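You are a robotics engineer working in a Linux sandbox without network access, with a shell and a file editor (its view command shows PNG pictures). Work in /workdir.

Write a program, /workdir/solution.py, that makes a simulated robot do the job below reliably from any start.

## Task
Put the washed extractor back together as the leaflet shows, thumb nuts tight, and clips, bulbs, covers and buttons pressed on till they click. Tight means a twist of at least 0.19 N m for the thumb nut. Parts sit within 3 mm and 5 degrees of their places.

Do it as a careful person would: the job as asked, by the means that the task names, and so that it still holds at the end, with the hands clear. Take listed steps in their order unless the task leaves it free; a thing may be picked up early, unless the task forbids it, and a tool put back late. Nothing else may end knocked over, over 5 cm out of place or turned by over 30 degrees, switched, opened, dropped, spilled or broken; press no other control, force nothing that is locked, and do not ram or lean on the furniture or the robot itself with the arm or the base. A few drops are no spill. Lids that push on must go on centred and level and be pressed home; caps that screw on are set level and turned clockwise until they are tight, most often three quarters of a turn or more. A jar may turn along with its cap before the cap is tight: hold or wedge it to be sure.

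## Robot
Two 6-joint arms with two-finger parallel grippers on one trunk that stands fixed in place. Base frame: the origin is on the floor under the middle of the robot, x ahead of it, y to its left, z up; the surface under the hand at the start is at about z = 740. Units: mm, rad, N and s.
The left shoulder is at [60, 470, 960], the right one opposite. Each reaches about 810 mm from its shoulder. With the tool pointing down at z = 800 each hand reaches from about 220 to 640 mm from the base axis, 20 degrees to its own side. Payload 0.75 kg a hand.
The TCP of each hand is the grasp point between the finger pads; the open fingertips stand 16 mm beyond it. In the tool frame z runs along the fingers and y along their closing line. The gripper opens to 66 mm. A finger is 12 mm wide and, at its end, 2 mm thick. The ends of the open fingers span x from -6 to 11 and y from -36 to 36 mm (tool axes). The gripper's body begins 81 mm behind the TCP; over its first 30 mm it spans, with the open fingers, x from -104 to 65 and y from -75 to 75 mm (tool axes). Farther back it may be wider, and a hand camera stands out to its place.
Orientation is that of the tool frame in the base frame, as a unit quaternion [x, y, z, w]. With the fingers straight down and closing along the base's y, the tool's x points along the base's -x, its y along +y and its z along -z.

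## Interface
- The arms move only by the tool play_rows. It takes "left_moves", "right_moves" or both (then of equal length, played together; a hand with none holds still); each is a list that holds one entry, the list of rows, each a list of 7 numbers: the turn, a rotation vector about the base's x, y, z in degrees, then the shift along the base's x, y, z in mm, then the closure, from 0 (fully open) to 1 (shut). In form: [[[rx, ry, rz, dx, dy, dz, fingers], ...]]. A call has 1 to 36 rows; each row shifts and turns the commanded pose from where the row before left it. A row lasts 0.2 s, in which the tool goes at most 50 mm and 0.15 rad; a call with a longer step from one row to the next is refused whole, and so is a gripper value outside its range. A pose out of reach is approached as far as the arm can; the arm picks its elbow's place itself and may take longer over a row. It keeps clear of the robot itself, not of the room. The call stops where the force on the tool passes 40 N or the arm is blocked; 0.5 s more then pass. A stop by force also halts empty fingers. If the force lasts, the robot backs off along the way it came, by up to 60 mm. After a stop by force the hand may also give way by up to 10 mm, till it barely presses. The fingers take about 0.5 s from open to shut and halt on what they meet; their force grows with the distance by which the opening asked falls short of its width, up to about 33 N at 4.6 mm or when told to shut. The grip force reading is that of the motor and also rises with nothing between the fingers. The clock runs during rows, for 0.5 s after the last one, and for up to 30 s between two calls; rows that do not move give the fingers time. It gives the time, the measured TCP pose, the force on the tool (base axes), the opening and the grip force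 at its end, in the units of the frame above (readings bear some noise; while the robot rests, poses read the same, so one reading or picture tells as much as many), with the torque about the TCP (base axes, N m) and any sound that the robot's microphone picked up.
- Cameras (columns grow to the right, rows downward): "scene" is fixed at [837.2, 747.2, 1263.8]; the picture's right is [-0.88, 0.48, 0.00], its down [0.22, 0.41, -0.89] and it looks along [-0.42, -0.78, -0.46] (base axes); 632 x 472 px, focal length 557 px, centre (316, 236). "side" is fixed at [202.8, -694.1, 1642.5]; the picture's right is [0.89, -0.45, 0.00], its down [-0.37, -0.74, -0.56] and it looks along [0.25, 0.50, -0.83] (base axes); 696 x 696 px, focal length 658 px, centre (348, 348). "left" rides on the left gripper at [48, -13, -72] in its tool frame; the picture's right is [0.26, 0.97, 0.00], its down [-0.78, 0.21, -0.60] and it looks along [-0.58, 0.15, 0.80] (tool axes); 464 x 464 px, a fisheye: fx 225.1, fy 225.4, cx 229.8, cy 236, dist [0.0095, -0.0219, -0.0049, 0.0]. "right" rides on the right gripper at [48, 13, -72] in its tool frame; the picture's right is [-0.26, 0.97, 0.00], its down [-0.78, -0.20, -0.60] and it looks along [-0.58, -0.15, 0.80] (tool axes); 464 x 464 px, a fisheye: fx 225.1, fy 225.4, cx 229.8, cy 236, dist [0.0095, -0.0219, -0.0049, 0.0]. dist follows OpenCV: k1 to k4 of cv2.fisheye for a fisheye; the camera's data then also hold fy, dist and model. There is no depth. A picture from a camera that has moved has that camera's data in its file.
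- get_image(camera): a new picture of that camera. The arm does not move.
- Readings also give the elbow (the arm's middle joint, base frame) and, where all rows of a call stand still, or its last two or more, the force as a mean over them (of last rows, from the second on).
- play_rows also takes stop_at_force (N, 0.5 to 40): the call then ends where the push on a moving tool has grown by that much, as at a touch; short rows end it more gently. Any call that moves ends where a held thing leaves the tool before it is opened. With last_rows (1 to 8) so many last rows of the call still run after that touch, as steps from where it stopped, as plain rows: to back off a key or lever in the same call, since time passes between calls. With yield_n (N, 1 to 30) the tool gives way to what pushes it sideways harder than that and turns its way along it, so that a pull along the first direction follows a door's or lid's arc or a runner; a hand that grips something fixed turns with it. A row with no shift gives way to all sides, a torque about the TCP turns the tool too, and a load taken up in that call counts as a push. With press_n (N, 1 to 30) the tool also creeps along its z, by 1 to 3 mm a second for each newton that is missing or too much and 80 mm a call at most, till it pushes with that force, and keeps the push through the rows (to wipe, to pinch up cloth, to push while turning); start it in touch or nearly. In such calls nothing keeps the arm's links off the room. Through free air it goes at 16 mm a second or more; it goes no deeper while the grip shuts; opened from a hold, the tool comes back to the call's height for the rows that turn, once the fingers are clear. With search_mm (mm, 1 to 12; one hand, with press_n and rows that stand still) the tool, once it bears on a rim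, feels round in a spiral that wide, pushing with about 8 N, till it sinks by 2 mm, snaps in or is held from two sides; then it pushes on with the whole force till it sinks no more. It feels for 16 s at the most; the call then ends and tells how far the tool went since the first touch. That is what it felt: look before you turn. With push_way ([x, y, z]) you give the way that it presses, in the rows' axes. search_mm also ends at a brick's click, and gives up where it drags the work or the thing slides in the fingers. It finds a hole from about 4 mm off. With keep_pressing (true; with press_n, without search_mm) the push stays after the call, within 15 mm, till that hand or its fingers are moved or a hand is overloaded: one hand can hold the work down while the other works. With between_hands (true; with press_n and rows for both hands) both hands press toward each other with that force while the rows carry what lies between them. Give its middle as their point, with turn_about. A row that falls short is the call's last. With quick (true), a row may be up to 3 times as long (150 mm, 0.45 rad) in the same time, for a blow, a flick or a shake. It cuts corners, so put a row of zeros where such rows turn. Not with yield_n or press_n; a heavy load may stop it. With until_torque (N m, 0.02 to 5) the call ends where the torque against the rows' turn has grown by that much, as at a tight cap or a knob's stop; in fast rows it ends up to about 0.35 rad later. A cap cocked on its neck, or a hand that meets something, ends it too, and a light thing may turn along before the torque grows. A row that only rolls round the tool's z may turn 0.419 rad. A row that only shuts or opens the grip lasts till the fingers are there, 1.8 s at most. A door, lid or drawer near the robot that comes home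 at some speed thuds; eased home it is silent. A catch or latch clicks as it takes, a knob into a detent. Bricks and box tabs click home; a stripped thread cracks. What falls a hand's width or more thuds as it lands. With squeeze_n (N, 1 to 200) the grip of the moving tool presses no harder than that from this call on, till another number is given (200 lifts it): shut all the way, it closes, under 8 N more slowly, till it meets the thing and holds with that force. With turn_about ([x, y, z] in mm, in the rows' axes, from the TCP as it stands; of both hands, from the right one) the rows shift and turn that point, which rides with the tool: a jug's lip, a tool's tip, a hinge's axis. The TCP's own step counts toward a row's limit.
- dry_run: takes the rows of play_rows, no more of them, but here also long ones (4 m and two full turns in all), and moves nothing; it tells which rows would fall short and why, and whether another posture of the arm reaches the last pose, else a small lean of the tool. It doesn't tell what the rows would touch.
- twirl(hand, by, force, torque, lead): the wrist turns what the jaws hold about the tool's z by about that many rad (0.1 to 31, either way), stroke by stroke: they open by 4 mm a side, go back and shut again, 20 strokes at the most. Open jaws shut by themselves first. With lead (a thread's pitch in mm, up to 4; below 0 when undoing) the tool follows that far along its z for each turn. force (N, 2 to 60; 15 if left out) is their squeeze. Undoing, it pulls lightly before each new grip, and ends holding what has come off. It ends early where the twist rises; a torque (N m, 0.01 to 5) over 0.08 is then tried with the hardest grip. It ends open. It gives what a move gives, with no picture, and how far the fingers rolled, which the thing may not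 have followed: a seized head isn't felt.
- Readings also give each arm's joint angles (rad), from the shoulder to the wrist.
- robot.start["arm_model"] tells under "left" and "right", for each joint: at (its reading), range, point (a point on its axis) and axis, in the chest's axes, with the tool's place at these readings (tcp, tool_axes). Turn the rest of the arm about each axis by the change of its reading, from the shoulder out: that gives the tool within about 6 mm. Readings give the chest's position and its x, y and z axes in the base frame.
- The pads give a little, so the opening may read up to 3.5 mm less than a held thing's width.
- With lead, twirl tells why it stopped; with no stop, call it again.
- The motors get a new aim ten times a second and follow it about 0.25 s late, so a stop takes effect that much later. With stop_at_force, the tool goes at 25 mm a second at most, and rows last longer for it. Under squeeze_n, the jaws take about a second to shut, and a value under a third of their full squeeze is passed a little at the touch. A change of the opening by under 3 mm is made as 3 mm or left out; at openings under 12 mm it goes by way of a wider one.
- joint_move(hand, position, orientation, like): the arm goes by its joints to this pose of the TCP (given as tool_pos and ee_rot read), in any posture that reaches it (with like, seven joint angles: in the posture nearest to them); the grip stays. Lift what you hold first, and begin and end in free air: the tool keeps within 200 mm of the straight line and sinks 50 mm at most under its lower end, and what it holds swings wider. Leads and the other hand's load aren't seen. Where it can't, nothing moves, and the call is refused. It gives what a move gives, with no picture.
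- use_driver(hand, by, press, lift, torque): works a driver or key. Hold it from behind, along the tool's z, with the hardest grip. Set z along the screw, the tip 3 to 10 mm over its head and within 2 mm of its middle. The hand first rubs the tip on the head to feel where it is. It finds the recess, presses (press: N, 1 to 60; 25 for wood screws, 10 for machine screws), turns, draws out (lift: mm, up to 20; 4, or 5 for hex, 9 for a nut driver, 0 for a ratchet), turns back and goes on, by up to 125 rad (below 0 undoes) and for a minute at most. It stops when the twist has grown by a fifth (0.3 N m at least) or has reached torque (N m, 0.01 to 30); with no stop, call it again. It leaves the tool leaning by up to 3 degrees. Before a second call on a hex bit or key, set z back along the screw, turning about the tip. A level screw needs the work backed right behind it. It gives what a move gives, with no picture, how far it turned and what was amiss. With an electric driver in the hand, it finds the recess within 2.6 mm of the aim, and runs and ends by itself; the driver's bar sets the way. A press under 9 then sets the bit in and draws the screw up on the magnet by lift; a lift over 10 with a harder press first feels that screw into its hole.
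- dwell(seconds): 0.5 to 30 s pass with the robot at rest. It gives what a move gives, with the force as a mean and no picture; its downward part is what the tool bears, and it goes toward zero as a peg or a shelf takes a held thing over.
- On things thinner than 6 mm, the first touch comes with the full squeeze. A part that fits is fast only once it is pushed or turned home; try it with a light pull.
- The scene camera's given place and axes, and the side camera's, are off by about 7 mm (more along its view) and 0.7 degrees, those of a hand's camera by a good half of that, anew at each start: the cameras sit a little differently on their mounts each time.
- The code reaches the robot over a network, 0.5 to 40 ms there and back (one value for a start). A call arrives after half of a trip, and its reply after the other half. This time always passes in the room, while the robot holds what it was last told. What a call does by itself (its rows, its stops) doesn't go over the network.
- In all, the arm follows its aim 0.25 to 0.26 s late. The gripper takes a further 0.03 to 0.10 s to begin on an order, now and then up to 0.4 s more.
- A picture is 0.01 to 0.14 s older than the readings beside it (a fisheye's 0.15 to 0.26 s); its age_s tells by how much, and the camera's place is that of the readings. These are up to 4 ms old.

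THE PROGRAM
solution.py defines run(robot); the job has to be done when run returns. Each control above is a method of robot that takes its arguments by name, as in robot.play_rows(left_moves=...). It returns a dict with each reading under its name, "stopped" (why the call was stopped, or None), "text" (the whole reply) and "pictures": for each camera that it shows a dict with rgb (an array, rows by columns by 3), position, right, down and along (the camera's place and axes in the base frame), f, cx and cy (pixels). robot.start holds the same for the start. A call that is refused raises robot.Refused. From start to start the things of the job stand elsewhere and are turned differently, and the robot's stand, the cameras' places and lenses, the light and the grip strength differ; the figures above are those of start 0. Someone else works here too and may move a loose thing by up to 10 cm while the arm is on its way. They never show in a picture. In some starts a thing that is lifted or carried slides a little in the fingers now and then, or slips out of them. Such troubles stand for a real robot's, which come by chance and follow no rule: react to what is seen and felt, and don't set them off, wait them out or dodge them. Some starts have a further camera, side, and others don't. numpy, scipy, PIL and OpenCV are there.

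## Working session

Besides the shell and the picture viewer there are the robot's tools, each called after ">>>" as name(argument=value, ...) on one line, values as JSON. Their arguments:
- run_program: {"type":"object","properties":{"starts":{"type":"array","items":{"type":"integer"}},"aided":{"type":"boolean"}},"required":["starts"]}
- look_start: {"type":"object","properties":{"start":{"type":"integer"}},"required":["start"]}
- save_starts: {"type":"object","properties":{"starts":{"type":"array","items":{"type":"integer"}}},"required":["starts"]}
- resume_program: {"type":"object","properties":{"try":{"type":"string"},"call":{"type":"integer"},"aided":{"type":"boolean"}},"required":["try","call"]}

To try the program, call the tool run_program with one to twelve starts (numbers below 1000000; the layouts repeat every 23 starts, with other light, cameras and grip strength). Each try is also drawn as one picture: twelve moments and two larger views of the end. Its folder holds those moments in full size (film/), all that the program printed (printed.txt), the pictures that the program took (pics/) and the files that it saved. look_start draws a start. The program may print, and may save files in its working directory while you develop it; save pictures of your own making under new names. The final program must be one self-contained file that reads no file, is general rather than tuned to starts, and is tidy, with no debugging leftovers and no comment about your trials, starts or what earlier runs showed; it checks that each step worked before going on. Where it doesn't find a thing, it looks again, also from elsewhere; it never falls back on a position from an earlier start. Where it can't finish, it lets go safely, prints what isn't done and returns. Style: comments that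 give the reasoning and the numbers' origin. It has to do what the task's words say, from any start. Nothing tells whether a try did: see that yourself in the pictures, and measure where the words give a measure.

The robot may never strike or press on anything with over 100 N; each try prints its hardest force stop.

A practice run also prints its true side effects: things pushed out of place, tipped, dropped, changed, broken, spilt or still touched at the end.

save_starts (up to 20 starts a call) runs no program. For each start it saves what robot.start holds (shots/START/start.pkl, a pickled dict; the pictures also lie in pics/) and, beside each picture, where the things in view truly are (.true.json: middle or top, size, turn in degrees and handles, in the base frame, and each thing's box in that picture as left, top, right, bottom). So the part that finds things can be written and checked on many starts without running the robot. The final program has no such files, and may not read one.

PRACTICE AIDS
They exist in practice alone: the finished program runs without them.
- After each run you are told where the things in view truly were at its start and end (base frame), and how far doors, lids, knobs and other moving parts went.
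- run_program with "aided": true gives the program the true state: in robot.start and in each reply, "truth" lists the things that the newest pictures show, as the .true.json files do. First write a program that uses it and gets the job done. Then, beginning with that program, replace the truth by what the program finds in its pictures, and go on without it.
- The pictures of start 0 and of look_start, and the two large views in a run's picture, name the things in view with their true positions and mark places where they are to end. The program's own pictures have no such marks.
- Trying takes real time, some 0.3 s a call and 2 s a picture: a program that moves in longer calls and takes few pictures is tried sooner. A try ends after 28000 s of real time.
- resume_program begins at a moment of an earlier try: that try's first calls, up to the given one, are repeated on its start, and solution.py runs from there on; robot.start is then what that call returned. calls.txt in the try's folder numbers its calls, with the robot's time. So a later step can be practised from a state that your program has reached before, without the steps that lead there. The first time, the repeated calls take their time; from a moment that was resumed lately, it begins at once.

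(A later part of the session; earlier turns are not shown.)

```bash
cd /workdir && cat src/35_parts.py src/60_survey.py src/65_scene.py
```

```text
# ----------------------------------------------------------------------------------------------
# The loose parts. Sizes are measured in the hand cameras' pictures; a part's origin is the middle
# of its foot.
# ----------------------------------------------------------------------------------------------

TRAY_FLOOR = 4.0
# Tones: mixes of red, green and blue in which a part is lighter than what lies round it. Those
# that sum to zero are blind to shadows.
YELLOWISH, REDDISH, GREENISH, BLUISH, TEAL = (1, 0, -1), (1, -1, 0), (-0.5, 1, -0.5), (0, -1, 1), (-1, 0.5, 0.5)
DARK, LIGHT, GREYISH = (-0.33, -0.33, -0.33), (1, 0, 0), (1, -0.5, 0)


class Kind:
    """solids: its shape; marks: edges on its upper side; face: points where it has its colour
    (red, green and blue in shares of 300); contrast: its tone against the table or a tray, in
    log units; period: the turn after which it looks the same, 0 if it is round."""

    def __init__(self, name, solids, marks, face, colour, tone, contrast, period=0.0, plain=()):
        self.name, self.solids, self.marks, self.face = name, [*solids, *plain], marks, face[:, :3]
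        self.colour, self.tone, self.contrast, self.period = np.array(colour), tone, contrast, period
        self.toned, self.plain = solids, plain  # the plain solids have another colour
        self.rims = np.vstack([s.rim(z) for s in self.solids for z in (s.low, s.high)])
        self.height, self.radius = self.rims[:, 2].max(), np.hypot(*self.rims[:, :2].T).max()

    def edges(self, picture, things=(), toned=True):
        """For a Fit: the outline, in the part's tone or in any change of colour, and the marks."""
        def in_view(T):
            eye = apply(inverse(T), picture.pose[:3, 3])
            groups = [(outline(self.toned, self.plain, eye), self.tone if toned else None)]
            groups += [(outline(self.plain, self.toned, eye), None)] if self.plain else []
            groups += [(marks[marks[:, 2] < eye[2] - 15], tone) for marks, tone in self.marks]
            return [(E[picture.unhidden(apply(T, E[:, :3]), things)], tone) for E, tone in groups if len(E)]

        return in_view

    def evidence(self, picture, edges, T, shifts):
        """For each shift of the part at T: how many of its edge samples show their contrast, and
        how many are in view."""
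        shown = count = np.zeros(len(shifts))
        for samples, tone in edges(T):
            strength, free = picture.strengths(T, samples, shifts, tone, self.contrast)
            shown, count = shown + (free * strength).sum(1), count + free.sum(1)
        return shown, count

    def locate(self, picture, edges, guesses, shifts, fit, odds=None):
        """The best fit from the places where the edges show best; edge fitting alone would catch
        on a mesh or a tray's rim. `fit` refines a pose; `odds` tells how much support an unlikely
        one has to have beyond the others."""
        def score(T, shifts=np.zeros((1, 3))):
            shown, count = self.evidence(picture, edges, T, shifts)
            return shown - (0.35 + (odds(T) if odds else 0)) * count

        scores = [score(T, shifts) for T in guesses]
        fits = [fit(shifted(guesses[i], shifts[scores[i].argmax()])) for i in np.argsort([-s.max() for s in scores])[:3]]
        return max(fits, key=lambda f: score(f.pose)[0] + 0.5 * f.support * f.count)

    def clearness(self, picture, edges, fit):
        """From 0 to 1: how well a fit's edges lie on those of the picture, and show their
        contrast. A mesh frays a third of them."""
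        shown, count = self.evidence(picture, edges, fit.pose, np.zeros((1, 3)))
        frayed = any(tone is MESH for _, tone in self.marks)
        return float(min(1, fit.support * min(1, shown[0] / max(0.85 * count[0], 1)) * (1.45 if frayed else 1)))

    def likeness(self, picture, T, things=()):
        """From 0 to 1: how well the colour fits."""
        spots = apply(T, self.face)
        spots = spots[picture.sees(spots, things)]
        if len(spots) < 3:
            return 0.0
        colour = np.median(picture.sample(picture.raw, picture.pixels(spots)), 0) / picture.cast + 1e-3
        if norm(self.colour - 100) < 10 and (colour.mean() < 2.2 * picture.black) != (self.tone is DARK):
            return 0.0  # black parts are up to 1.7 times as light as the fingers, grey ones 2.8 times or more
        allowed = 7 + 0.2 * norm(self.colour - 100)
        return float(np.exp(-0.5 * (norm(300 * colour / colour.sum() - self.colour) / allowed) ** 2))


def button(name, colour, tone, contrast):
    return Kind(name + " button", [Cylinder(10, 0, 18)], [(circle(0, 0, 18, 10), None)], circle(0, 0, 18, 4), colour, tone, contrast)


EARS = [(0, -65), (0, 65)]
SPOKES = np.vstack([line(rot_z(a) @ (20, side, 3), rot_z(a) @ (50, side, 3)) for a in np.arange(8) * 45 * DEG for side in (-1.3, 1.3)])
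IMPELLER = Kind("impeller", [Cylinder(50, 0, 28)], [(np.vstack([circle(0, 0, 28, 41, 5), circle(0, 0, 18, 11), circle(0, 0, 18, 3.2)]), None)],
                circle(0, 0, 28, 45), (63, 93, 143), BLUISH, 0.3)
GUARD = Kind("guard", [Cylinder(57, 0, 3), Cylinder(10, 3, 20)] + [Cylinder(11, 0, 3, *e) for e in EARS],
             [(np.vstack([circle(0, 0, 20, 10)] + [circle(*e, 3, 3.4) for e in EARS]), None)], circle(0, 0, 20, 5), (101, 100, 99), REDDISH, 0.12, np.pi)
CHARCOAL = Kind("charcoal filter", [Box(34, 55, 0, 8), Box(4, 19.5, 8, 23)], [(rectangle(0, 0, 8, 29.3, 50.5), MESH)], rectangle(0, 0, 8, 22, 42), (97, 98, 105), DARK, 0.7, np.pi)
GREASE = Kind("grease filter", [Box(40, 55, 0, 5), Box(4, 22, 5, 22)], [(rectangle(0, 0, 5, 34.7, 49.9), MESH)], rectangle(0, 0, 5, 26, 42), (97, 99, 104), GREYISH, 0.15, np.pi)
CUP = Kind("grease cup", [Box(30.2, 17.1, 27, 30.5, corner=6.5), Box(28.3, 16.7, 0, 27, corner=6.5)],
           [(hole(Box(27.4, 14.1, 0, 0, corner=2.5).rim(31.8)), LIGHT)], rectangle(0, 0, 30, 27, 14), (150, 100, 50), YELLOWISH, 0.6, np.pi)
NUT = Kind("thumb nut", [Cylinder(12.4, 3.5, 15), Cylinder(7.5, 0, 3.5)], [(hole(circle(0, 0, 15, 3.15)), LIGHT), (circle(0, 0, 15, 12.4), None)], circle(0, 0, 15, 7.5), (134, 112, 54), YELLOWISH, 0.6)
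CLIP = Kind("clip", [Cylinder(14.5, 0, 2.5), Cylinder(7.8, 2.5, 19)], [], circle(0, 0, 19, 4), (97, 98, 105), DARK, 0.6)
BULB = Kind("bulb", [Cylinder(8.1, 9.4, 24.3), Cylinder(6.7, 24.3, 26.6), Cylinder(5.2, 26.6, 28.8)], [(circle(0, 0, 28.8, 5), None)],
            np.vstack([circle(0, 0, z, 3) for z in (15, 21)]), (122, 112, 66), YELLOWISH, 0.4, plain=[Cylinder(6.1, 0, 9.4)])
COVER = Kind("lamp cover", [Cylinder(21.5, 0, 35)], [(circle(0, 0, 35, 21.5), None)], circle(0, 0, 35, 12), (96, 100, 104), LIGHT, 0.25)
BUTTONS = {"red": button("red", (182, 61, 57), REDDISH, 0.7), "green": button("green", (82, 141, 77), GREENISH, 0.35),
           "yellow": button("yellow", (145, 123, 33), YELLOWISH, 0.9)}
PALE = (GUARD, GREASE, COVER, *BUTTONS.values())  # their tone doesn't tell them from the body
COUNTS = {IMPELLER: 1, GUARD: 1, CHARCOAL: 2, GREASE: 2, CUP: 1, NUT: 3, CLIP: 2, BULB: 2, COVER: 2, **{b: 1 for b in BUTTONS.values()}}


def aligned(kind, T, like):
    """Of the poses in which the part looks as at T, the one turned most nearly like another."""
    D = T[:3, :3].T @ like[:3, :3]
    spin = np.arctan2(D[1, 0] - D[0, 1], D[0, 0] + D[1, 1])
    return T @ pose(rot_z(spin - wrap(spin, kind.period) if kind.period else spin))


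class Sighting:
    def __init__(self, kind, T, merit):
        self.kind, self.pose, self.merit = kind, T, merit

    @property
    def middle(self):
        return apply(self.pose, (0, 0, self.kind.height / 2))


def is_lying(T):
    return bool(abs(T[2, 2]) < 0.5)


def lying(kind, middle, yaw, floor):
    """A round part on its side, its top toward yaw; its x points down."""
    R = rot_z(yaw) @ rot_y(np.pi / 2)
    return pose(R, np.array([*middle[:2], floor + kind.radius]) - R[:, 2] * kind.height / 2)


def floor_under(picture, middle, radius):
    """The trays are teal; the table is grey."""
    ring = circle(middle[0], middle[1], TABLE, radius + 4)[:, :3]
    colour = picture.sample(picture.raw, picture.pixels(ring[picture.sees(ring)])) / picture.cast
    return TABLE + TRAY_FLOOR * (len(colour) > 0 and np.mean(colour[:, 1] > 1.11 * colour[:, 0]) > 0.4)


class PlanView:
    """A picture laid on a level plane a little over the table, in logs of its colours."""
    STEP = 2.5

    def __init__(self, picture, height, around, span, things):
        self.grid = level_grid(around[:2] - span, around[:2] + span, TABLE + height, self.STEP)
        uv = picture.pixels(self.grid)
        self.logs = np.log(picture.sample(picture.raw, uv) / picture.cast + 15)
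        self.free = picture.sample(picture.free, uv).astype(np.float32)
        for solids, T in things:
            back = inverse(T)
            self.free.flat[hidden(solids, apply(back, self.grid.reshape(-1, 3)), apply(back, picture.pose[:3, 3]))] = 0

    def blobs(self, kind, mix):
        """Places and turns at which a band just inside the part's footprint is lighter in a mix
        of the colours than a band just outside."""
        skip = 2 if kind.radius > 40 else 1
        tone, free = (self.logs @ np.array(mix, np.float32))[::skip, ::skip], self.free[::skip, ::skip].copy()
        best, turn = np.zeros_like(tone), np.zeros_like(tone)
        for yaw, bands in footprints(kind, skip * self.STEP):
            means = []
            for band in bands:
                total, share = (cv2.filter2D(a, -1, band, borderType=cv2.BORDER_CONSTANT) for a in (tone * free, free))
                means.append(np.where(share > 0.5, total / np.maximum(share, 0.5), np.nan))
            score = np.nan_to_num(means[0] - means[1]) / kind.contrast
            best, turn = np.maximum(best, score), np.where(score > best, yaw, turn)
        peaks = np.argwhere((best > 0.45) & (best == cv2.dilate(best, np.ones((9, 9)))))
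        return [(self.grid[skip * i, skip * j], turn[i, j]) for i, j in sorted(peaks, key=lambda ij: -best[tuple(ij)])[:6]]


@functools.cache
def footprints(kind, step):
    half, out = step * np.ceil((kind.radius + 9) / step), []
    window = level_grid((-half, -half), (half + 1, half + 1), 0, step)
    for yaw in np.arange(0, kind.period + 1e-3, 10 * DEG)[:18]:
        off = np.min([s.beside(window.reshape(-1, 3) @ rot_z(yaw)) for s in kind.solids], 0).reshape(window.shape[:2])
        out.append((yaw, [(band / band.sum()).astype(np.float32) for band in ((off < -1) & (off > -7), (off > 3) & (off < 9))]))
    return out


def spread_out(span, step, first, second):
    """Shifts on a round grid in the plane of two directions."""
    a, b = np.mgrid[-span:span + 0.01:step, -span:span + 0.01:step].reshape(2, -1, 1)
    return (a * first + b * second)[np.hypot(a, b)[:, 0] <= span]


def fit_resting(picture, kind, guess, things, span=0.0, turns=(0,), leeway=1.0):
    """Fit a part that rests on a level surface, whose height is known to a millimetre or two. It
    may lie so many mm from the guess, turned by about one of these degrees. Where the part is
    expected, its colour gets some leeway."""
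    spins, edges, middle = kind.period > 0 or is_lying(guess), kind.edges(picture, things, kind is not GUARD), apply(guess, (0, 0, kind.height / 2))
    spread = [10, 10, 1.2, 0.3 * DEG, 0.3 * DEG, (20 if spins else 0.1) * DEG]

    def fit(T):
        return Fit(picture, T, edges, (4, 3, 2) if span else (7, 4, 3, 2), T, spread, doubt=0.3)

    guesses = [turned(guess, rot_z(a * DEG), middle) for a in (turns if spins else (0,))]
    best = kind.locate(picture, edges, guesses, spread_out(span, 1.5, *np.eye(3)[:2]), fit) if span else fit(guess)
    in_view = picture.sees(apply(best.pose, kind.rims[:, :3]), things).mean()
    return Sighting(kind, best.pose, kind.clearness(picture, edges, best) * min(1, leeway * kind.likeness(picture, best.pose, things)) * min(1, 1.3 * in_view))


def guard_spin(picture, T, things):
    """By how much the guard is turned about its axis against T; the pads let it spin on its round
    knob. From near by, its spokes help the ears to tell."""
    def edges(S):
        return GUARD.edges(picture, things, False)(S) + [(SPOKES[picture.unhidden(apply(S, SPOKES[:, :3]), [(GUARD.solids[1:2], S), *things])], None)]

    def fit(S):
        return Fit(picture, S, edges, (4, 3, 2, 2), S, [2, 2, 2, 2 * DEG, 2 * DEG, 3 * DEG], doubt=0.3)

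    spins = [T @ pose(rot_z(a * DEG)) for a in range(-30, 31, 2)]
    return gap(T, GUARD.locate(picture, edges, spins, spread_out(3, 1, *T[:3, :2].T), fit, lambda S: 0.1 * abs(gap(T, S)[5])).pose)[5]


def fit_held(picture, kind, guess, pad, things, pushed):
    """Fit a part between the pads. It can slide there and pivot about their closing line, but
    hardly move otherwise; it is taken to have stayed as it was unless the picture says it hasn't.
    A small part pivots only when it is pushed, and its outline tells only a wide angle."""
    edges, axes, wide = kind.edges(picture, things, kind not in PALE), picture.tool[:3, :3], kind.radius > 25

    def fit(T, slide=3.0, pivot=4.0 if wide else 1.0):
        return Fit(picture, T, edges, (4, 3, 2, 2), T, [slide, 0.7, slide, 0.7 * DEG, pivot * DEG, 1.2 * DEG], axes, doubt=0.3)

    def odds(T):
        return 5 * norm(gap(guess, T)[3:]) / kind.radius

    if kind is GUARD:
        guess = guess @ pose(rot_z(guard_spin(picture, guess, things)))
    still = fit(guess, 1.0, 2.5 if wide else 1.0)
    if still.support > 0.88:
        return still
    angles = range(-48, 49, 4) if wide else [a for a in range(-48, 49, 6) if a == 0 or pushed and abs(a) > 15]
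    pivots = [turned(guess, from_rotvec(axes[:, 1] * a * DEG), pad) for a in angles]
    moved = kind.locate(picture, edges, pivots, spread_out(10.5, 1.5, axes[:, 0], axes[:, 2]), fit, odds)
    return moved if moved.support > still.support + 0.07 + odds(moved.pose) else still


def detect(picture, kinds, around, span, things):
    """The parts of these kinds that the picture shows within a span of a place, each with a merit."""
    out, plans = [], {}
    for kind in kinds:
        height = 5 if kind.solids[0].high < 10 else 18 if kind.solids[0].high >= 28 else 10
        if height not in plans:
            plans[height] = PlanView(picture, height, around, span, things)
        mixes = [kind.tone] + [LIGHT] * (kind is GUARD)  # on the grey table it differs in lightness alone
        for middle, yaw in (blob for mix in mixes for blob in plans[height].blobs(kind, mix)):
            floor = floor_under(picture, middle, kind.radius)
            upright = pose(rot_z(yaw), [*middle[:2], floor])
            if kind is BULB:  # the blob is its glass alone
                guesses = [(lying(kind, middle, 0, floor), 6, range(0, 360, 20)), (upright, 9, (0,))]
            else:  # the cup is so tall and the guard so open that their blobs tell little
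                guesses = [(upright, *{CUP: (12, range(0, 180, 12)), GUARD: (6, range(0, 180, 9))}.get(kind, (0, (0,))))]
            out += [fit_resting(picture, kind, T, things, off, turns) for T, off, turns in guesses if kind.likeness(picture, T, things) > 0.05]
    for sighting in out:  # on its side, seen from its end, a bulb looks much as if it stood
        sighting.merit *= 0.65 if sighting.kind is BULB and not is_lying(sighting.pose) else 1
    return [s for s in out if s.merit > 0.25]


# ----------------------------------------------------------------------------------------------
# The first look round
# ----------------------------------------------------------------------------------------------

def locate_body(arms, robot):
    """A first pose of the body, good to a few centimetres."""
    pictures = [arm.develop(Picture(robot.start["pictures"][arm.name]), 20) for arm in arms]
    fits = [search_body(p, body_guesses(p)) for p in pictures]
    for arm in arms:
        arm.park()
    elsewhere = [(arm, y) for y in (60, 260) for arm in arms]
    while not any(fit.support > 0.6 and fit.count > 150 for fit in fits):
        if not elsewhere:
            return None
        arm, y = elsewhere.pop(0)
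        arm.swing(pose(tool_axes(0, 15 * DEG), (400, arm.side * y, 1000)))
        picture = arm.develop(arm.look(), 20)
        fits = [search_body(picture, body_guesses(picture))]
        arm.park()
    best = max(fits, key=lambda fit: fit.support ** 3 * fit.count).pose
    return pose(rot_z(yaw_of(best)), [*best[:2, 3], TABLE + BODY_HEIGHT])


def survey_poses(arm, body):
    """In along the near part of the arm's side, round the body with the wrist turned every way
    (which tells the joints' offsets apart), and to and fro over the middle and the far part."""
    side, z = arm.side, TABLE + 180
    near = [pose(tool_axes(side * heading * DEG, 0), (390, side * y, z)) for y, heading in ((570, 0), (380, -15), (190, 15), (20, -20))]
    aim, over = body[:3, 3] + [-10, side * 50, 0], []
    for turn, tilt, height in ((85, 12, 120), (40, 35, 110), (0, -8, 150), (-40, 35, 110), (-85, 12, 120)):
        heading = arm.kin.bearing(aim) + side * turn * DEG
        over.append(pose(tool_axes(heading, tilt * DEG), aim + height * (UP - 0.7 * np.tan(tilt * DEG) * toward(heading))))
    spots = [(body[0, 3] + 100, side * body[1, 3] + 70, 26), (520, 230, 12), (510, 410, 10), (510, 590, 10), (650, 540, 28), (640, 330, 28)]
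    far = [pose(tool_axes(arm.kin.bearing((x, side * y)), tilt * DEG), (x, side * y, z)) for x, y, tilt in spots]
    return [arm.within_reach(T) for T in near + over + far]


def body_views(pictures, body, rough):
    """The body's pose in the camera for each picture that shows much of it from near by."""
    views = []
    for arm, picture in pictures:
        if arm.develop(picture).sees(apply(body, TOP_EDGES[:, :3])).sum() < 200 or norm(gap(picture.pose, body)[:3]) > 400:
            continue
        guesses = [body]
        if rough:
            guesses += [T for T in body_guesses(picture) if norm(gap(T, body) * [1, 1, 1, 300, 300, 300]) < 150]
        fit = search_body(picture, guesses)
        if fit.support > 0.75 and fit.count > 150:
            views.append((arm, picture, inverse(picture.pose) @ fit.pose))
    return views


def survey(arms, body):
    """Pictures of the whole table; they also calibrate the arms. Gives them and the body's pose."""
    pictures, fingers = [], {}
    for arm in arms:
        own = []
        for T in survey_poses(arm, body):
            arm.swing(T)
            own.append(arm.look())
        arm.park()
        fingers[arm] = arm.fit_fingers(own)
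        arm.mount = inverse(fingers[arm].pose) @ arm.given_mount
        pictures += [(arm, picture) for picture in own]
    for rough in (True, False):
        views = body_views(pictures, body, rough)
        body = calibrate(arms, views, fingers, body)
    for arm in arms:
        arm.cast = colour_cast([picture for owner, picture, _ in views if owner is arm], body)
    return [arm.develop(picture) for arm, picture in pictures], body


# ----------------------------------------------------------------------------------------------
# What stands where
# ----------------------------------------------------------------------------------------------

LEAFLET = [Box(40, 200, 0, 308, x=40)]  # leaning back by 26 degrees, with its prop behind it
TRAY = Box(173, 118, 0, 14, corner=10)
TRAY_HOLLOW = Box(170, 115, 0, 99, corner=7)
STAND = [Cylinder(12, 0, 9)]
HOLES = [Cylinder(54.4, -36, 99, *FAN), Box(31.8, 18.9, -18, 99, *POCKET)] + [Box(36, 57, -33, 99, *well) for well in WELLS]
FITTINGS = ([Cylinder(3, 0, 14, *p) for p in STUDS] + [Cylinder(3, 0, 11, *p) for p in (*PEGS, *DISCS.values())]
            + [Cylinder(r, 0, h, *p) for p in SOCKETS for r, h in ((10.5, 9), (17.5, 4))])


def find_leaflet(pictures, body):
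    """Its foot is a light line against its own shadow, some way behind the body."""
    x, y, yaw = (a.reshape(-1, 1, 1) for a in np.meshgrid(np.arange(150, 330, 4), np.arange(-80, 81, 40), np.arange(-24, 25, 2) * DEG))
    back = np.concatenate([np.cos(yaw), np.sin(yaw), 0 * yaw], 2)
    foot = np.concatenate([body[0, 3] + x, body[1, 3] + y, TABLE + 0 * x], 2)
    P = (foot + np.linspace(-195, 195, 14)[:, None] * np.cross(UP, back)).reshape(-1, 3)
    step, total, count = 4 * np.repeat(back[:, 0], 14, 0), np.zeros(len(P)), np.zeros(len(P))
    for picture in pictures:
        if norm(picture.pose[:2, 3] - body[:2, 3]) < 250:
            pale, shown = np.log(picture.pale() + 15), picture.sees(P, [(BODY, body)])
            behind, before = (picture.sample(pale, picture.pixels(P + s * step)) for s in (1, -1))
            total, count = total + shown * np.clip(behind - before, -0.2, 0.2), count + shown
    best = (total / (count + 1)).reshape(-1, 14).sum(1).argmax()
    return pose(rot_z(yaw[best, 0, 0]) @ rot_y(26 * DEG), foot[best, 0])


def fit_tray(pictures, guess, things):
    """The mean of its poses in the pictures taken over it, each weighed by what it tells."""
    information, pull = np.eye(6), np.zeros(6)
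    for picture in pictures:
        if norm(picture.pose[:2, 3] - guess[:2, 3]) < 250:
            E = outline([TRAY], [], apply(inverse(guess), picture.pose[:3, 3]))
            edges = [(E[picture.unhidden(apply(guess, E[:, :3]), things)], TEAL)]
            fit = Fit(picture, guess, lambda T: edges, (12, 8, 5, 3, 2), guess, [10, 10, 1.5, 0.3 * DEG, 0.3 * DEG, 3 * DEG])
            if fit.support > 0.6:
                information, pull = information + fit.information, pull + fit.information @ gap(guess, fit.pose)
    return guess @ small(np.linalg.solve(information, pull) * [1, 1, 0, 0, 0, 1])


class Ground:
    """The table seen from above, each spot from the picture that shows it best: the trays, the
    small stands on them, and where it is flat."""
    STEP = 4.0

    def __init__(self, pictures, things, parts):
        self.grid = level_grid((180, -760), (860, 760), TABLE + TRAY_FLOOR, self.STEP)
        P = self.grid.reshape(-1, 3)
        blur, colour = np.full(len(P), np.inf), np.zeros((len(P), 3), np.float32)
        for picture in pictures:
            d = picture.pose[:3, 3] - P
            own = (d * d).sum(1) / d[:, 2]
            better = np.flatnonzero(own < blur)
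            better = better[picture.sees(P[better], things)]
            blur[better], colour[better] = own[better], picture.sample(picture.raw, picture.pixels(P[better])) / picture.cast
        red, green, blue = cv2.split(cv2.blur(colour.reshape(self.grid.shape), (2, 2)) + 1)
        teal = (green > 1.11 * red) & (np.abs(blue / green - 1.03) < 0.1) & (green > 60)
        grey = (np.abs(red / green - 1) < 0.06) & (np.abs(blue / green - 1) < 0.09) & (green > 60)
        self.trays = []
        for border in cv2.findContours(cv2.morphologyEx(teal.astype(np.uint8), cv2.MORPH_OPEN, np.ones((2, 2))), cv2.RETR_EXTERNAL, cv2.CHAIN_APPROX_SIMPLE)[0]:
            middle, size, turn = cv2.minAreaRect(border)
            if np.all(np.abs(np.sort(size)[::-1] * self.STEP / 2 - TRAY.half) < 30):
                guess = pose(rot_z((turn + 90 * (size[0] < size[1])) * DEG), [*(P[0, :2] + np.array(middle) * self.STEP), TABLE])
                self.trays.append(fit_tray(pictures, guess, things))
        corners = np.vstack([apply(T, TRAY.rim(0)[:, :3]) for T in self.trays] or [P])
        covered = (grey | teal)[np.abs(self.grid[:, 0, 1]) < 450].mean(0) > 0.5
        # The room's floor can be grey too, but the trays stand at most 35 mm from the table's edge.
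        self.front = max(self.grid[0, np.argmax(covered), 0], corners[:, 0].min() - 35)
        on_table = (P[:, 0] > self.front + 10) & (P[:, 1] > corners[:, 1].min()) & (P[:, 1] < corners[:, 1].max())
        floor = np.where(grey.ravel() & on_table, TABLE, np.nan)
        for T in self.trays:
            off = TRAY.beside(apply(inverse(T), P))
            floor[off < 8] = np.nan
            floor[off < -8] = TABLE + TRAY_FLOOR
        self.floor = floor.reshape(teal.shape)
        self.stands = self.find_stands(teal, green, parts)

    def find_stands(self, teal, lightness, parts):
        """Dark spots on the trays that are no parts."""
        on_tray = self.floor > TABLE
        spots = on_tray & (lightness > 5) & (lightness < 0.62 * np.median(lightness[teal])) if on_tray.any() else on_tray
        _, _, sizes, middles = cv2.connectedComponentsWithStats(spots.astype(np.uint8))
        found = self.grid[0, 0] + self.STEP * np.c_[middles, np.zeros(len(middles))][1:][sizes[1:, cv2.CC_STAT_AREA] >= 7]
        return [spot for spot in found if all(distance(p.kind.solids, apply(inverse(p.pose), [spot]))[0] > 8 for p in parts)]

    def floor_at(self, P):
        column, row = np.round((P[:, :2] - self.grid[0, 0, :2]) / self.STEP).astype(int).T
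        return self.floor[row.clip(0, self.floor.shape[0] - 1), column.clip(0, self.floor.shape[1] - 1)]


def look_at_all(picture, kinds, things):
    """Sightings in the middle of a picture, their merits lowered where they are far or seen aslant."""
    eye, ray = picture.pose[:3, 3], picture.pose[:3, :3] @ picture.ray((232, 140))
    sightings = detect(picture, kinds, eye + ray * (TABLE - eye[2]) / min(ray[2], -0.6), 260, things)
    for sighting in sightings:
        d = eye - sighting.middle
        sighting.merit *= min(1, 300 / norm(d)) * min(1, 1.2 * d[2] / norm(d))
    return sightings


def overlap(a, b):
    """Whether two sightings claim the same room."""
    big, little = sorted((a, b), key=lambda s: -s.kind.radius)
    inner = apply(inverse(big.pose), little.middle[None])
    return distance(big.kind.solids[:1], inner * [1, 1, 0] + big.kind.solids[0].high * UP)[0] < 0.6 * little.kind.radius


def pool(sightings, wanted, known=()):
    """The likeliest parts, so many of each kind. A sighting gains by others that agree with it."""
    def worth(sighting):
        same = sorted((s.merit for s in sightings if s.kind is sighting.kind and norm(s.middle - sighting.middle) < 7), reverse=True)
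        return sighting.merit + 0.15 * sum(same[:3]) + 0.15 * (sighting.kind.radius > 40)

    found = []
    for sighting in sorted((s for s in sightings if s.merit > 0.4), key=worth, reverse=True):
        if sum(s.kind is sighting.kind for s in found) < wanted.get(sighting.kind, 0) and not any(overlap(sighting, s) for s in (*found, *known)):
            found.append(sighting)
    return found
```

```bash
cd /workdir && cat src/40_arm.py src/75_steps.py
```

```text
# ----------------------------------------------------------------------------------------------
# One arm: readings, pictures and motion
# ----------------------------------------------------------------------------------------------

FULL_OPENING = 66.0
PAD = np.array([4.0, 0.0, 12.0])  # the point of the tool that is brought onto a part's axis
SQUEEZE = 30  # N, a little under the gripper's full force
STIFFNESS = 1000 * np.array([90, 240, 310, 55, 140, 100])  # of the joints in N mm a radian, from how a pushing tool gives way
# A finger in the tool frame, y counted outward from its pad: two convex pieces, and three edges
# of its outline with the background on their left. Measured in the hand cameras' pictures.
BLADE = np.array([(-0.8, 0, 16), (9, 0, 16), (9, 2, 16), (-0.8, 2, 16), (-21, 6, -40), (18, 23, -30), (18, 5, -30),
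                  (-29, 10, -64), (14, 28, -52)])
KNUCKLE = np.array([(x, y, z) for y in (6, 28) for x, z in ((20, -37), (25, -43), (27, -49), (15, -78), (-27, -75))])
FINGER_EDGES = np.vstack([line((-15.1, 4.0, -23.2), (-0.8, 0, 16), 2.5), line((-0.8, 0, 16), (9, 0, 16), 1),
                          line((9, 2, 16), (14.5, 14.3, -11.6), 2.5)])


def both_fingers(points, opening):
    one = points + [0, opening / 2, 0]
    return one, one * [1, -1, 1]


class Arm:
    def __init__(self, robot, name):
        self.robot, self.name, self.side = robot, name, 1 if name == "left" else -1
        start = robot.start
        self.kin = Kinematics(start["arm_model"][name], np.array(start["chest position"]).round())
        self.offsets = np.zeros(6)  # true joint angles less the read ones
        self.slack = np.zeros(6)  # where in its dead band each joint's command stands
        self.load = np.zeros(6)  # how much farther it stands, to make the tool push
        self.closure, self.sounds = 0.0, ""
        self.failed = []  # tool poses at which something went wrong
        self.cast = np.ones(3, np.float32)
        heading = self.side * 5 * DEG  # parked high over its own side, out of the other arm's way
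        self.parking = pose(tool_axes(heading, 0), self.kin.shoulder + 330 * toward(heading) + 30 * UP)
        self.read(start)
        self.given_mount = inverse(self.kin.forward(self.q)) @ Picture(start["pictures"][name]).given
        self.mount = self.given_mount.copy()  # the camera's true pose in the tool frame

    def read(self, reply):
        name = self.name
        self.q = self.kin.solve(pose(Rotation.from_quat(reply[name + "_ee_rot"]).as_matrix(), reply[name + "_tool_pos"]))
        self.width = reply[name + "_width"]
        self.force = np.array(reply[name + "_wrist_force"])
        self.reply = reply
        self.sounds += "".join(text for text in reply["text"].splitlines() if text.startswith("heard"))

    @property
    def pose(self):
        return self.kin.forward(self.q + self.offsets)

    # ---- pictures

    def look(self):
        self.read(self.robot.dwell(seconds=0.6))  # a picture is up to 0.26 s old, and the arm creeps on after a move
        return self.develop(Picture(self.robot.get_image(camera=self.name)["pictures"][self.name]))

    def develop(self, picture, margin=2):
        """Give a picture its true pose and strike out the fingers, with a margin in pixels."""
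        if not hasattr(picture, "q"):
            picture.q, picture.width = self.kin.solve(picture.given @ inverse(self.given_mount)), self.width
        picture.tool = self.kin.forward(picture.q + self.offsets)
        picture.pose, picture.cast = picture.tool @ self.mount, self.cast
        covered = np.zeros_like(picture.disc)
        covered[415:] = 1  # the gripper's rail
        for piece in (*both_fingers(BLADE, picture.width), *both_fingers(KNUCKLE, picture.width)):
            P = apply(inverse(self.mount), piece)
            P = P[cv2.convexHull((P[:, :2] / np.maximum(P[:, 2:], 1)).astype(np.float32), returnPoints=False)[:, 0]]
            border = np.linspace(P, np.roll(P, -1, 0), 6, endpoint=False, axis=1).reshape(-1, 3)
            cv2.fillPoly(covered, [np.round(picture.project(border)).astype(np.int32)], 1)
        picture.free = picture.disc & (1 - cv2.dilate(covered, np.ones((2 * margin + 1,) * 2, np.uint8)))
        picture.black = np.median(picture.raw[:415][(picture.disc & covered)[:415] > 0])  # the fingers tell the exposure
        return picture

    def fit_fingers(self, pictures):
        """Where the open fingers stand before the camera. In the mean of many pictures they alone
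        stay sharp. The mount is off by some millimetres, but hardly turned."""
        view, mean = copy.copy(pictures[0]), np.mean([p.pale() for p in pictures], 0)
        view.pose, view.free = self.given_mount, view.disc
        one = FINGER_EDGES + [0, view.width / 2, 0, 0, 0, 0]
        edges = [(np.vstack([one, one * [1, -1, 1, -1, 1, -1]]), mean)]
        fits = [Fit(view, pose(p=shift), lambda T: edges, (14, 10, 7, 5, 3, 2, 2), pose(), [5] * 3 + [0.2 * DEG] * 3)
                for shift in np.vstack([np.zeros(3), 5 * np.eye(3), -5 * np.eye(3)])]
        return max(fits, key=lambda fit: fit.support)

    # ---- motion

    def play(self, rows, **options):
        self.read(self.robot.play_rows(**{self.name + "_moves": [rows]}, **options))
        return self.reply

    def still(self, count):
        return [[0, 0, 0, 0, 0, 0, self.closure]] * count

    def rows(self, A, B):
        shift, turn = B[:3, 3] - A[:3, 3], to_rotvec(B[:3, :3] @ A[:3, :3].T)
        n = int(max(norm(shift) / 49, norm(turn) / 0.148)) + 1  # a row may go 50 mm and 0.15 rad
        return [[*(turn / DEG / n).tolist(), *(shift / n).tolist(), self.closure]] * n

    def dead_band(self):
        """Half the angle by which a joint's command can move before friction lets the joint
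        follow: the least that quick reversals show, as making up for more sets the arm hunting.
        The shoulder's grows with its load; the elbow's fades as the arm stretches."""
        wrist = self.kin.wrist(self.pose)
        shoulder, elbow = 0.55 + 0.2 * (norm(wrist[:2]) - 450) / 150, np.interp(norm(wrist), (490, 590), (0.25, 0))
        return np.array([0.13, shoulder, elbow, 0.05, 0.05, 0.15]) * DEG

    def command(self, q):
        """The pose to ask for so that the joints come to read q: the arm's weight bends the
        shoulder, the elbow and the wrist by so many degrees."""
        T, axes, _ = self.kin.links(q)
        reach, lever = norm(self.kin.wrist(T)[:2]), axes[4] @ np.cross(UP, T[:3, 2])
        return self.kin.forward(q - np.array([0, 1.13 + 0.41 * (reach - 450) / 150, 0.55, 0, 0.5 * lever, 0]) * DEG)

    def drive(self, goals, rest=1, forces=None, **options):
        """Take the arm through true joint angles, pushing with a force at each if any is given;
        tells whether it got through. Each joint's command runs ahead of the joint by its dead
        band, so that the joint turns round when the path does; that of a joint which is to stay
        goes to the middle of the band, where small errors don't move it."""
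        band, start, q, slack, rows = self.dead_band(), self.q, self.q + self.load, self.slack, []
        if forces is not None:
            goals = [goal + self.kin.jacobian(goal, apply(self.kin.forward(goal), PAD))[:3].T @ force / STIFFNESS for goal, force in zip(goals, forces)]
        command = self.command(q + slack)
        for goal in np.array(goals) - self.offsets:
            slack = np.where(np.abs(goal - q) > 0.05 * DEG, np.sign(goal - q) * np.maximum(band, slack * np.sign(goal - q)), 0.6 * slack)
            q, target = goal, self.command(goal + slack)
            rows += self.rows(command, target)
            command = target
        rows += self.still(rest)
        for first in range(0, len(rows), 36):
            if self.play(rows[first:first + 36], **options)["stopped"]:
                self.slack = self.load = np.zeros(6)  # after a stop the command is the measured pose
                return False
        self.load = (q - self.q) * (forces is not None)
        stuck = (np.abs(self.q - start) < 0.12 * DEG) & (forces is None)
        self.slack = np.where(stuck, np.clip(slack + q - self.q, -2 * band - 0.2 * DEG, 2 * band + 0.2 * DEG), np.clip(slack, -band, band))
        return True

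    def follow(self, path, **options):
        return self.drive([self.kin.solve(T) for T in path], **options)

    def line(self, T, step=25.0, **options):
        return self.follow(self.kin.straight(self.pose, T, step), **options)

    def swing(self, T, **options):
        return self.follow(self.kin.swing(self.pose, T), **options)

    def steer(self, T, point, **options):
        """A short move that brings a point of the tool to where it would be at T. The waist and
        the shoulder stick most, so the wrist takes up small errors by leaning a little."""
        now = self.pose
        rise = (apply(T, point) - apply(now, point))[2]
        base = raised(now, rise) if abs(rise) > 1.5 else now
        error = np.r_[apply(T, point) - apply(base, point), to_rotvec(T[:3, :3] @ base[:3, :3].T)]
        if norm(error[:3]) > 4 or norm(error[3:]) > 2 * DEG:
            return self.line(T, 12, **options)
        q = self.kin.solve(base)
        weights = 1 / np.array([0.25, 0.25, 0.7, 1.2 * DEG, 1.2 * DEG, 0.5 * DEG])
        ease = np.array([0.15, 0.3 if abs(rise) > 3 else 0.1, 0.5, 2, 2, 1]) * DEG
        A = weights[:, None] * self.kin.jacobian(q, apply(base, point)) * ease
        step = ease * np.linalg.solve(A.T @ A + np.eye(6), A.T @ (weights * error))
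        return self.drive(np.linspace(self.q + self.offsets, q + step, int(abs(rise) / 10) + 2)[1:], **options)

    def settle(self, T, point, within=1.0, tries=4):
        """Correct by the readings until the point is within so many mm sideways, twice that in height."""
        for _ in range(tries):
            near = norm((apply(T, point) - apply(self.pose, point)) * [1, 1, 0.5]) < within and norm(gap(self.pose, T)[3:]) < 1.5 * DEG
            if near or not self.steer(T, point):
                break

    def press(self, force):
        """Push straight down with so many N. Merely aiming lower would also push sideways, as hard
        as downward when the hand leans."""
        self.drive([self.q + self.offsets] * 8, 3, np.linspace(0, -force * UP, 9)[1:])

    def relax(self):
        """Stop pushing, or the hand would drop when it opens. The joints' friction keeps a few N up."""
        self.play(self.rows(self.command(self.q + self.slack + self.load), self.command(self.q)) + self.still(1))
        self.slack = self.load = np.zeros(6)

    def feel(self, span):
        """Push down lightly, feeling round for a hole within so many mm."""
        if not self.play(self.still(5), press_n=8, push_way=[0, 0, -1], search_mm=span)["stopped"]:
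            self.play(self.still(5), press_n=1, push_way=[0, 0, -1])
        self.slack = self.load = np.zeros(6)

    def preset(self, opening):
        """The opening for the moves to come."""
        self.closure = float(np.clip(1 - opening / FULL_OPENING, 0, 1))

    def open(self, opening, rest=3):
        self.preset(opening)
        self.play(self.still(rest))

    def shut(self, squeeze=SQUEEZE):
        self.preset(0)
        self.play(self.still(4), squeeze_n=squeeze)

    def within_reach(self, T, spare=24):
        """T, drawn toward the shoulder as far as needed."""
        while self.kin.reach_left(T) < spare:
            T = shifted(T, -4 * toward(self.kin.bearing(T[:3, 3])))
        return T

    @property
    def parked(self):
        return norm(gap(self.pose, self.parking)[:3]) < 40

    def park(self):
        if not self.parked:
            self.swing(self.parking)


def calibrate(arms, views, fingers, body):
    """Joint offsets, camera mounts and the body's pose that explain the views, each an arm, a
    picture and the body's pose in the camera. The spreads are what the readings are off by."""
    noise = np.array([0.6] * 3 + [0.15 * DEG] * 3)
    spread = np.array([1, 1, 1, 2.5, 2.5, 2.5]) * DEG
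    units = np.array([1, 1, 1, DEG, DEG, DEG])

    def adopt(x):
        for arm, own in zip(arms, x[4:].reshape(2, 12)):
            arm.offsets = own[:6] * spread
            arm.mount = inverse(fingers[arm].pose @ small(own[6:] * units)) @ arm.given_mount
        return pose(rot_z(yaw_of(body) + x[3] * DEG), [*(body[:2, 3] + x[:2]), TABLE + BODY_HEIGHT + x[2]])

    def misfit(x):
        back = inverse(adopt(x))
        out = [gap(inverse(M), back @ arm.kin.forward(p.q + arm.offsets) @ arm.mount) / noise for arm, p, M in views]
        for arm, own in zip(arms, x[4:].reshape(2, 12)):
            out += [own[:6], (own[6:] * units) @ np.linalg.cholesky(fingers[arm].information)]
        return np.concatenate(out + [x[:4] / [50, 50, 3, 10]])

    return adopt(least_squares(misfit, np.zeros(28), loss="soft_l1", f_scale=2).x)


# ----------------------------------------------------------------------------------------------
# The leaflet's steps
# ----------------------------------------------------------------------------------------------

class Seat:
    """Where a part belongs in the body's frame, and the heights of its foot: it meets what guides
    it at `mouth`, its own weight takes it down to `rest`, and it ends at `depth`. A part that is
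    well guided may be let go higher by one of the `lifts`."""

    def __init__(self, kind, place, mouth, rest, depth=None, lifts=(0,)):
        self.kind, self.place, self.mouth, self.rest, self.lifts = kind, np.array(place), mouth, rest, lifts
        self.depth = rest if depth is None else depth
        self.slop = max(2.5, 0.25 * (mouth - rest))  # from so much higher it can only drop home

    def at(self, z):
        return pose(p=(*self.place, z))


GUARD_SEAT = Seat(GUARD, FAN, 14, 0)
STEPS = [[Seat(IMPELLER, FAN, 0, -36, lifts=(0, 8, 16))],
         [Seat(NUT, FAN, -6, -12.5, -18.5)],
         [GUARD_SEAT],
         [Seat(NUT, stud, 14, 9, 3) for stud in STUDS],
         [Seat(CHARCOAL, well, 0, -32.5, lifts=(0, 10, 20)) for well in WELLS],
         [Seat(GREASE, well, 0, -7) for well in WELLS],
         [Seat(CLIP, peg, 11, 1, 0) for peg in PEGS],
         [Seat(BULB, socket, 9, 1, 0) for socket in SOCKETS],
         [Seat(COVER, socket, 6, 1, 0) for socket in SOCKETS],
         [Seat(CUP, POCKET, 0, -18)],
         *([Seat(BUTTONS[colour], disc, 11, 1, 0)] for colour, disc in DISCS.items())]
CLICKING = (CLIP, BULB, COVER, *BUTTONS.values())
```

```bash
cd /workdir && cat src/70_plan.py
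```

```text
# ----------------------------------------------------------------------------------------------
# Grips, and the room that they need
# ----------------------------------------------------------------------------------------------

TILTS = (0, 8, 15, 21, 27, 32, 36, 40, 44, 48, 52, -10, -20, -28, -35)
STEEP = (40, 45, 50, 55, 60, -40, -45)  # a lying bulb is stood up by leaning the hand the other way
BULB_GRIP = 18.5  # the pads' middle over its foot
ALL_ROUND = range(0, 360, 15)
# How a standing part is gripped: the lowest fingertip's height over its foot, and the width
# between the pads for each heading of the hand in the part's frame.
TAB = {90: 8, 270: 8, 0: 39, 180: 39}
GRIPS = {kind: (tip, width if isinstance(width, dict) else dict.fromkeys(ALL_ROUND, width)) for kind, tip, width in (
    (IMPELLER, 7, 22), (GUARD, 8, 22), (CHARCOAL, 12, TAB), (GREASE, 10, {90: 8, 270: 8, 0: 44, 180: 44}), (CUP, 22, {0: 33, 180: 33}),
    (NUT, 4, 24.6), (CLIP, 8, 15.6), (BULB, 14, 16), (COVER, 15, 43), *((b, 7, 20) for b in BUTTONS.values()))}
HOLLOWS = {IMPELLER: [Cylinder(41, 3, 99)]}
ROBOT_BASE = [Box(180, 700, 0, 880)]  # the hand is kept out of this by the arm's own control


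def edge_points(corners, pairs, step):
    return np.vstack([np.linspace(corners[a], corners[b], int(norm(corners[a] - corners[b]) / step) + 2) for a, b in pairs])


def box_points(low, high, step):
    axes = [np.linspace(a, b, int((b - a) / step) + 2) for a, b in zip(low, high)]
    return np.stack(np.meshgrid(*axes), -1).reshape(-1, 3)


FINGER_POINTS = np.vstack([edge_points(BLADE, ((0, 1), (2, 3), (0, 4), (1, 6), (2, 5), (3, 7), (5, 8)), 6), KNUCKLE])
# The gripper's body fills its given bounds only as a cross: the rail, a housing, the camera.
HAND_POINTS = np.vstack([box_points((-24, -75, -111), (24, 75, -77), 14), box_points((-104, -24, -130), (-45, 24, -91), 14),
                         *(np.linspace((x, -25, z), (x, 25, z), 7) for x, z in ((45, -75), (56, -68), (66, -77), (58, -90)))])


@functools.cache
def hand_cloud(opening):
    """Points on the gripper, and the room that each should have: more the farther it is from the tips."""
    points = np.vstack([*both_fingers(FINGER_POINTS, opening), HAND_POINTS])
    return points, 1.5 + 0.04 * np.linalg.norm(points - [4, 0, 16], axis=1).clip(0, 100) * (points[:, 2] < 8)


def tilt_of(T):
    """In degrees; above 0 the camera is on the hand's lower side."""
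    return np.degrees(np.arctan2(-T[..., 2, 0], -T[..., 2, 2]))


@functools.cache
def grasp(kind, heading, tilt):
    """The tool's pose in the frame of a standing part."""
    R = tool_axes(heading * DEG, tilt * DEG)
    drop = -((BLADE[:2] - PAD) @ R[2]).min()
    return pose(R, (GRIPS[kind][0] + drop if kind is not BULB else BULB_GRIP) * UP - R @ PAD)


@dataclasses.dataclass
class Grip:
    """A tool pose on a part. Two grips have the same key if the part sits alike in the fingers.
    Askew, the pads turn the part as they close; lift is how far over its place it is let go."""
    key: object
    tool: np.ndarray
    width: float
    cost: float = 0.0
    askew: float = 0.0
    lift: float = 0.0
    opening: float = None


@functools.cache
def standing_grips(kind, lifts):
    """Every way to have a standing part in the hand, in its frame."""
    out = []
    for (heading, width), lift in itertools.product(GRIPS[kind][1].items(), lifts):
        ends = kind in (CHARCOAL, GREASE) and heading % 180 == 0  # a tab's ends give a poor hold on its turn
        for tilt in TILTS if kind is not BULB else {*TILTS, *STEEP}:
            out.append(Grip((tilt, heading % 180) if kind.period else tilt, raised(grasp(kind, heading, tilt), lift), width, 12 * ends + lift, lift=lift))
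    return out


@functools.cache
def lying_grips(kind, picking):
    """Every way to have a lying part in the hand, in a level frame at its foot with x toward its
    top. Only a square hold by its sides serves to stand it up; any other can bring it nearer."""
    def grip(key, heading, tilt, along, width, askew):
        R = tool_axes((heading + askew) * DEG, tilt * DEG)
        return Grip(key, pose(R, (along, 0, 0) - R @ PAD), width, 1.5 * abs(askew) + 15 * (width > 2 * kind.radius), askew * DEG)

    out = []
    for askew in (0, 15, -15, 30, -30, 45, -45) if picking else (0,):
        for heading, tilt in itertools.product((0, 180), TILTS):
            out.append(grip((tilt, heading), heading, tilt, BULB_GRIP, 2 * kind.radius, askew))
            out += [grip((tilt, heading + 90), heading + 90, tilt, kind.height / 2, kind.height, askew)] if abs(askew) < 20 else []
        out += [grip(key, 180 * (key < 0), key - 90 * np.sign(key), BULB_GRIP, 2 * kind.radius, askew) for key in STEEP if abs(askew) < 20]
    return out


class Obstacles:
    """Things for the hand to keep clear of: each its solids, the hollows in them and its pose."""

    def __init__(self, things):
        self.things = [(solids, hollows, inverse(T)) for solids, hollows, T in things]
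        corners = [apply(T, bounds(tuple(solids))) for solids, _, T in things]
        self.low, self.high = np.array([c.min(0) for c in corners]), np.array([c.max(0) for c in corners])

    def room(self, P, wanted, cap=0.0):
        """How much more room than wanted the tightest of the points has, up to a cap; any value
        below zero if it has less."""
        wanted, columns = np.broadcast_to(wanted, len(P)), np.ascontiguousarray(P.T)
        least = min(cap, 3 * (columns[2] - TABLE - wanted).min() + 2)
        low, high = self.low - wanted.max() - cap, self.high + wanted.max() + cap
        for i in np.flatnonzero(((low < columns.max(1)) & (high > columns.min(1))).all(1)):
            near = ((columns > low[i, :, None]) & (columns < high[i, :, None])).all(0)
            if least >= 0 and near.any():
                solids, hollows, back = self.things[i]
                inside = apply(back, P[near])
                d = distance(solids, inside)
                least = min(least, ((np.maximum(d, -distance(hollows, inside)) if hollows else d) - wanted[near]).min())
        return least


@functools.cache
def bounds(solids):
    """The corners of a box round some solids."""
    P = np.vstack([s.rim(z)[:, :3] for s in solids for z in (s.low, s.high)])
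    return np.array(list(itertools.product(*zip(P.min(0), P.max(0)))))


def strain(arm, tools):
    """What each of a stack of tool poses costs by the arm's posture, also 25 mm higher, and by what
    went wrong near it; infinite if it can't be taken."""
    spare = np.minimum(arm.kin.spare(tools), arm.kin.spare(pose(p=25 * UP) @ tools))
    q, tilt = arm.kin.solve(tools).T / DEG, tilt_of(tools)
    grazing = np.maximum(0, tilt - 27) + 2 * np.maximum(0, tilt - 40)  # the camera then sees the work nearly edge on
    cost = (abs(tilt) + grazing + 0.6 * np.maximum(0, 40 - spare) + 6 * np.maximum(0, 10 - spare) + 0.04 * abs(q[5]) + 0.05 * abs(q[3])
            + 0.5 * np.maximum(0, 28 - q[4]))
    for failed in arm.failed:
        cost += 60 * (np.linalg.norm((tools - failed) * [64, 64, 64, 1], axis=(1, 2)) < 35)  # 35 mm or 22 degrees
    return np.where(spare < 0, np.inf, cost)


def tightness(obstacles, grip):
    """What a grip costs by what stands round it and over it, and the opening to come and go with."""
    width = grip.width / np.cos(grip.askew) + 14 * abs(np.tan(grip.askew))
    for play, share, cost in ((14, 1.0, 0), (8, 0.4, 60)):  # with a poorer margin where it has to be
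        opening = min(FULL_OPENING, round(width + play))
        points, wanted = hand_cloud(opening)
        least = obstacles.room(apply(grip.tool, points), share * wanted, 8)
        if least >= 0:
            least = obstacles.room(apply(raised(grip.tool, 30), points), share * wanted, least)
        if least >= 0:
            return cost + 3 * (8 - least), opening
    return np.inf, None


class Options:
    """An arm's grips on a part at one pose, by key. The costly check for room is made on demand."""

    def __init__(self, arm, kind, T, obstacles, picking=False, lifts=(0,), weight=1.0):
        self.obstacles, self.by_key, self.checked = obstacles, {}, {}
        if is_lying(T):
            grips, T = lying_grips(kind, picking), pose(rot_z(np.arctan2(T[1, 2], T[0, 2])), T[:3, 3])
        else:
            grips = standing_grips(kind, lifts)
        tools = T @ np.array([grip.tool for grip in grips])
        for grip, tool, cost in zip(grips, tools, strain(arm, tools)):
            if cost < np.inf:
                self.by_key.setdefault(grip.key, []).append(dataclasses.replace(grip, tool=tool, cost=weight * (grip.cost + cost)))
        self.rank()

    def rank(self):
        for some in self.by_key.values():
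            some.sort(key=lambda grip: grip.cost)
        self.bound = {key: some[0].cost for key, some in self.by_key.items()}

    def best(self, key):
        if key not in self.checked:
            best = None
            for grip in self.by_key[key]:
                if best and grip.cost >= best.cost:
                    break
                more, grip.opening = tightness(self.obstacles, grip)
                grip.cost += more
                best = cheapest([best, grip]) if grip.opening else best
            self.checked[key] = best
        return self.checked[key]

    def easiest(self):
        best = None
        for key in sorted(self.bound, key=self.bound.get):
            if not best or self.bound[key] < best.cost:
                best = cheapest([best, self.best(key)])
        return best


def cheapest(things):
    return min(filter(None, things), key=lambda thing: thing.cost, default=None)


def cost_of(thing):
    return thing.cost if thing else np.inf


def easiest(options):
    """The cost of the easiest of all arms' grips."""
    return cost_of(cheapest(own.easiest() for own in options.values()))
```

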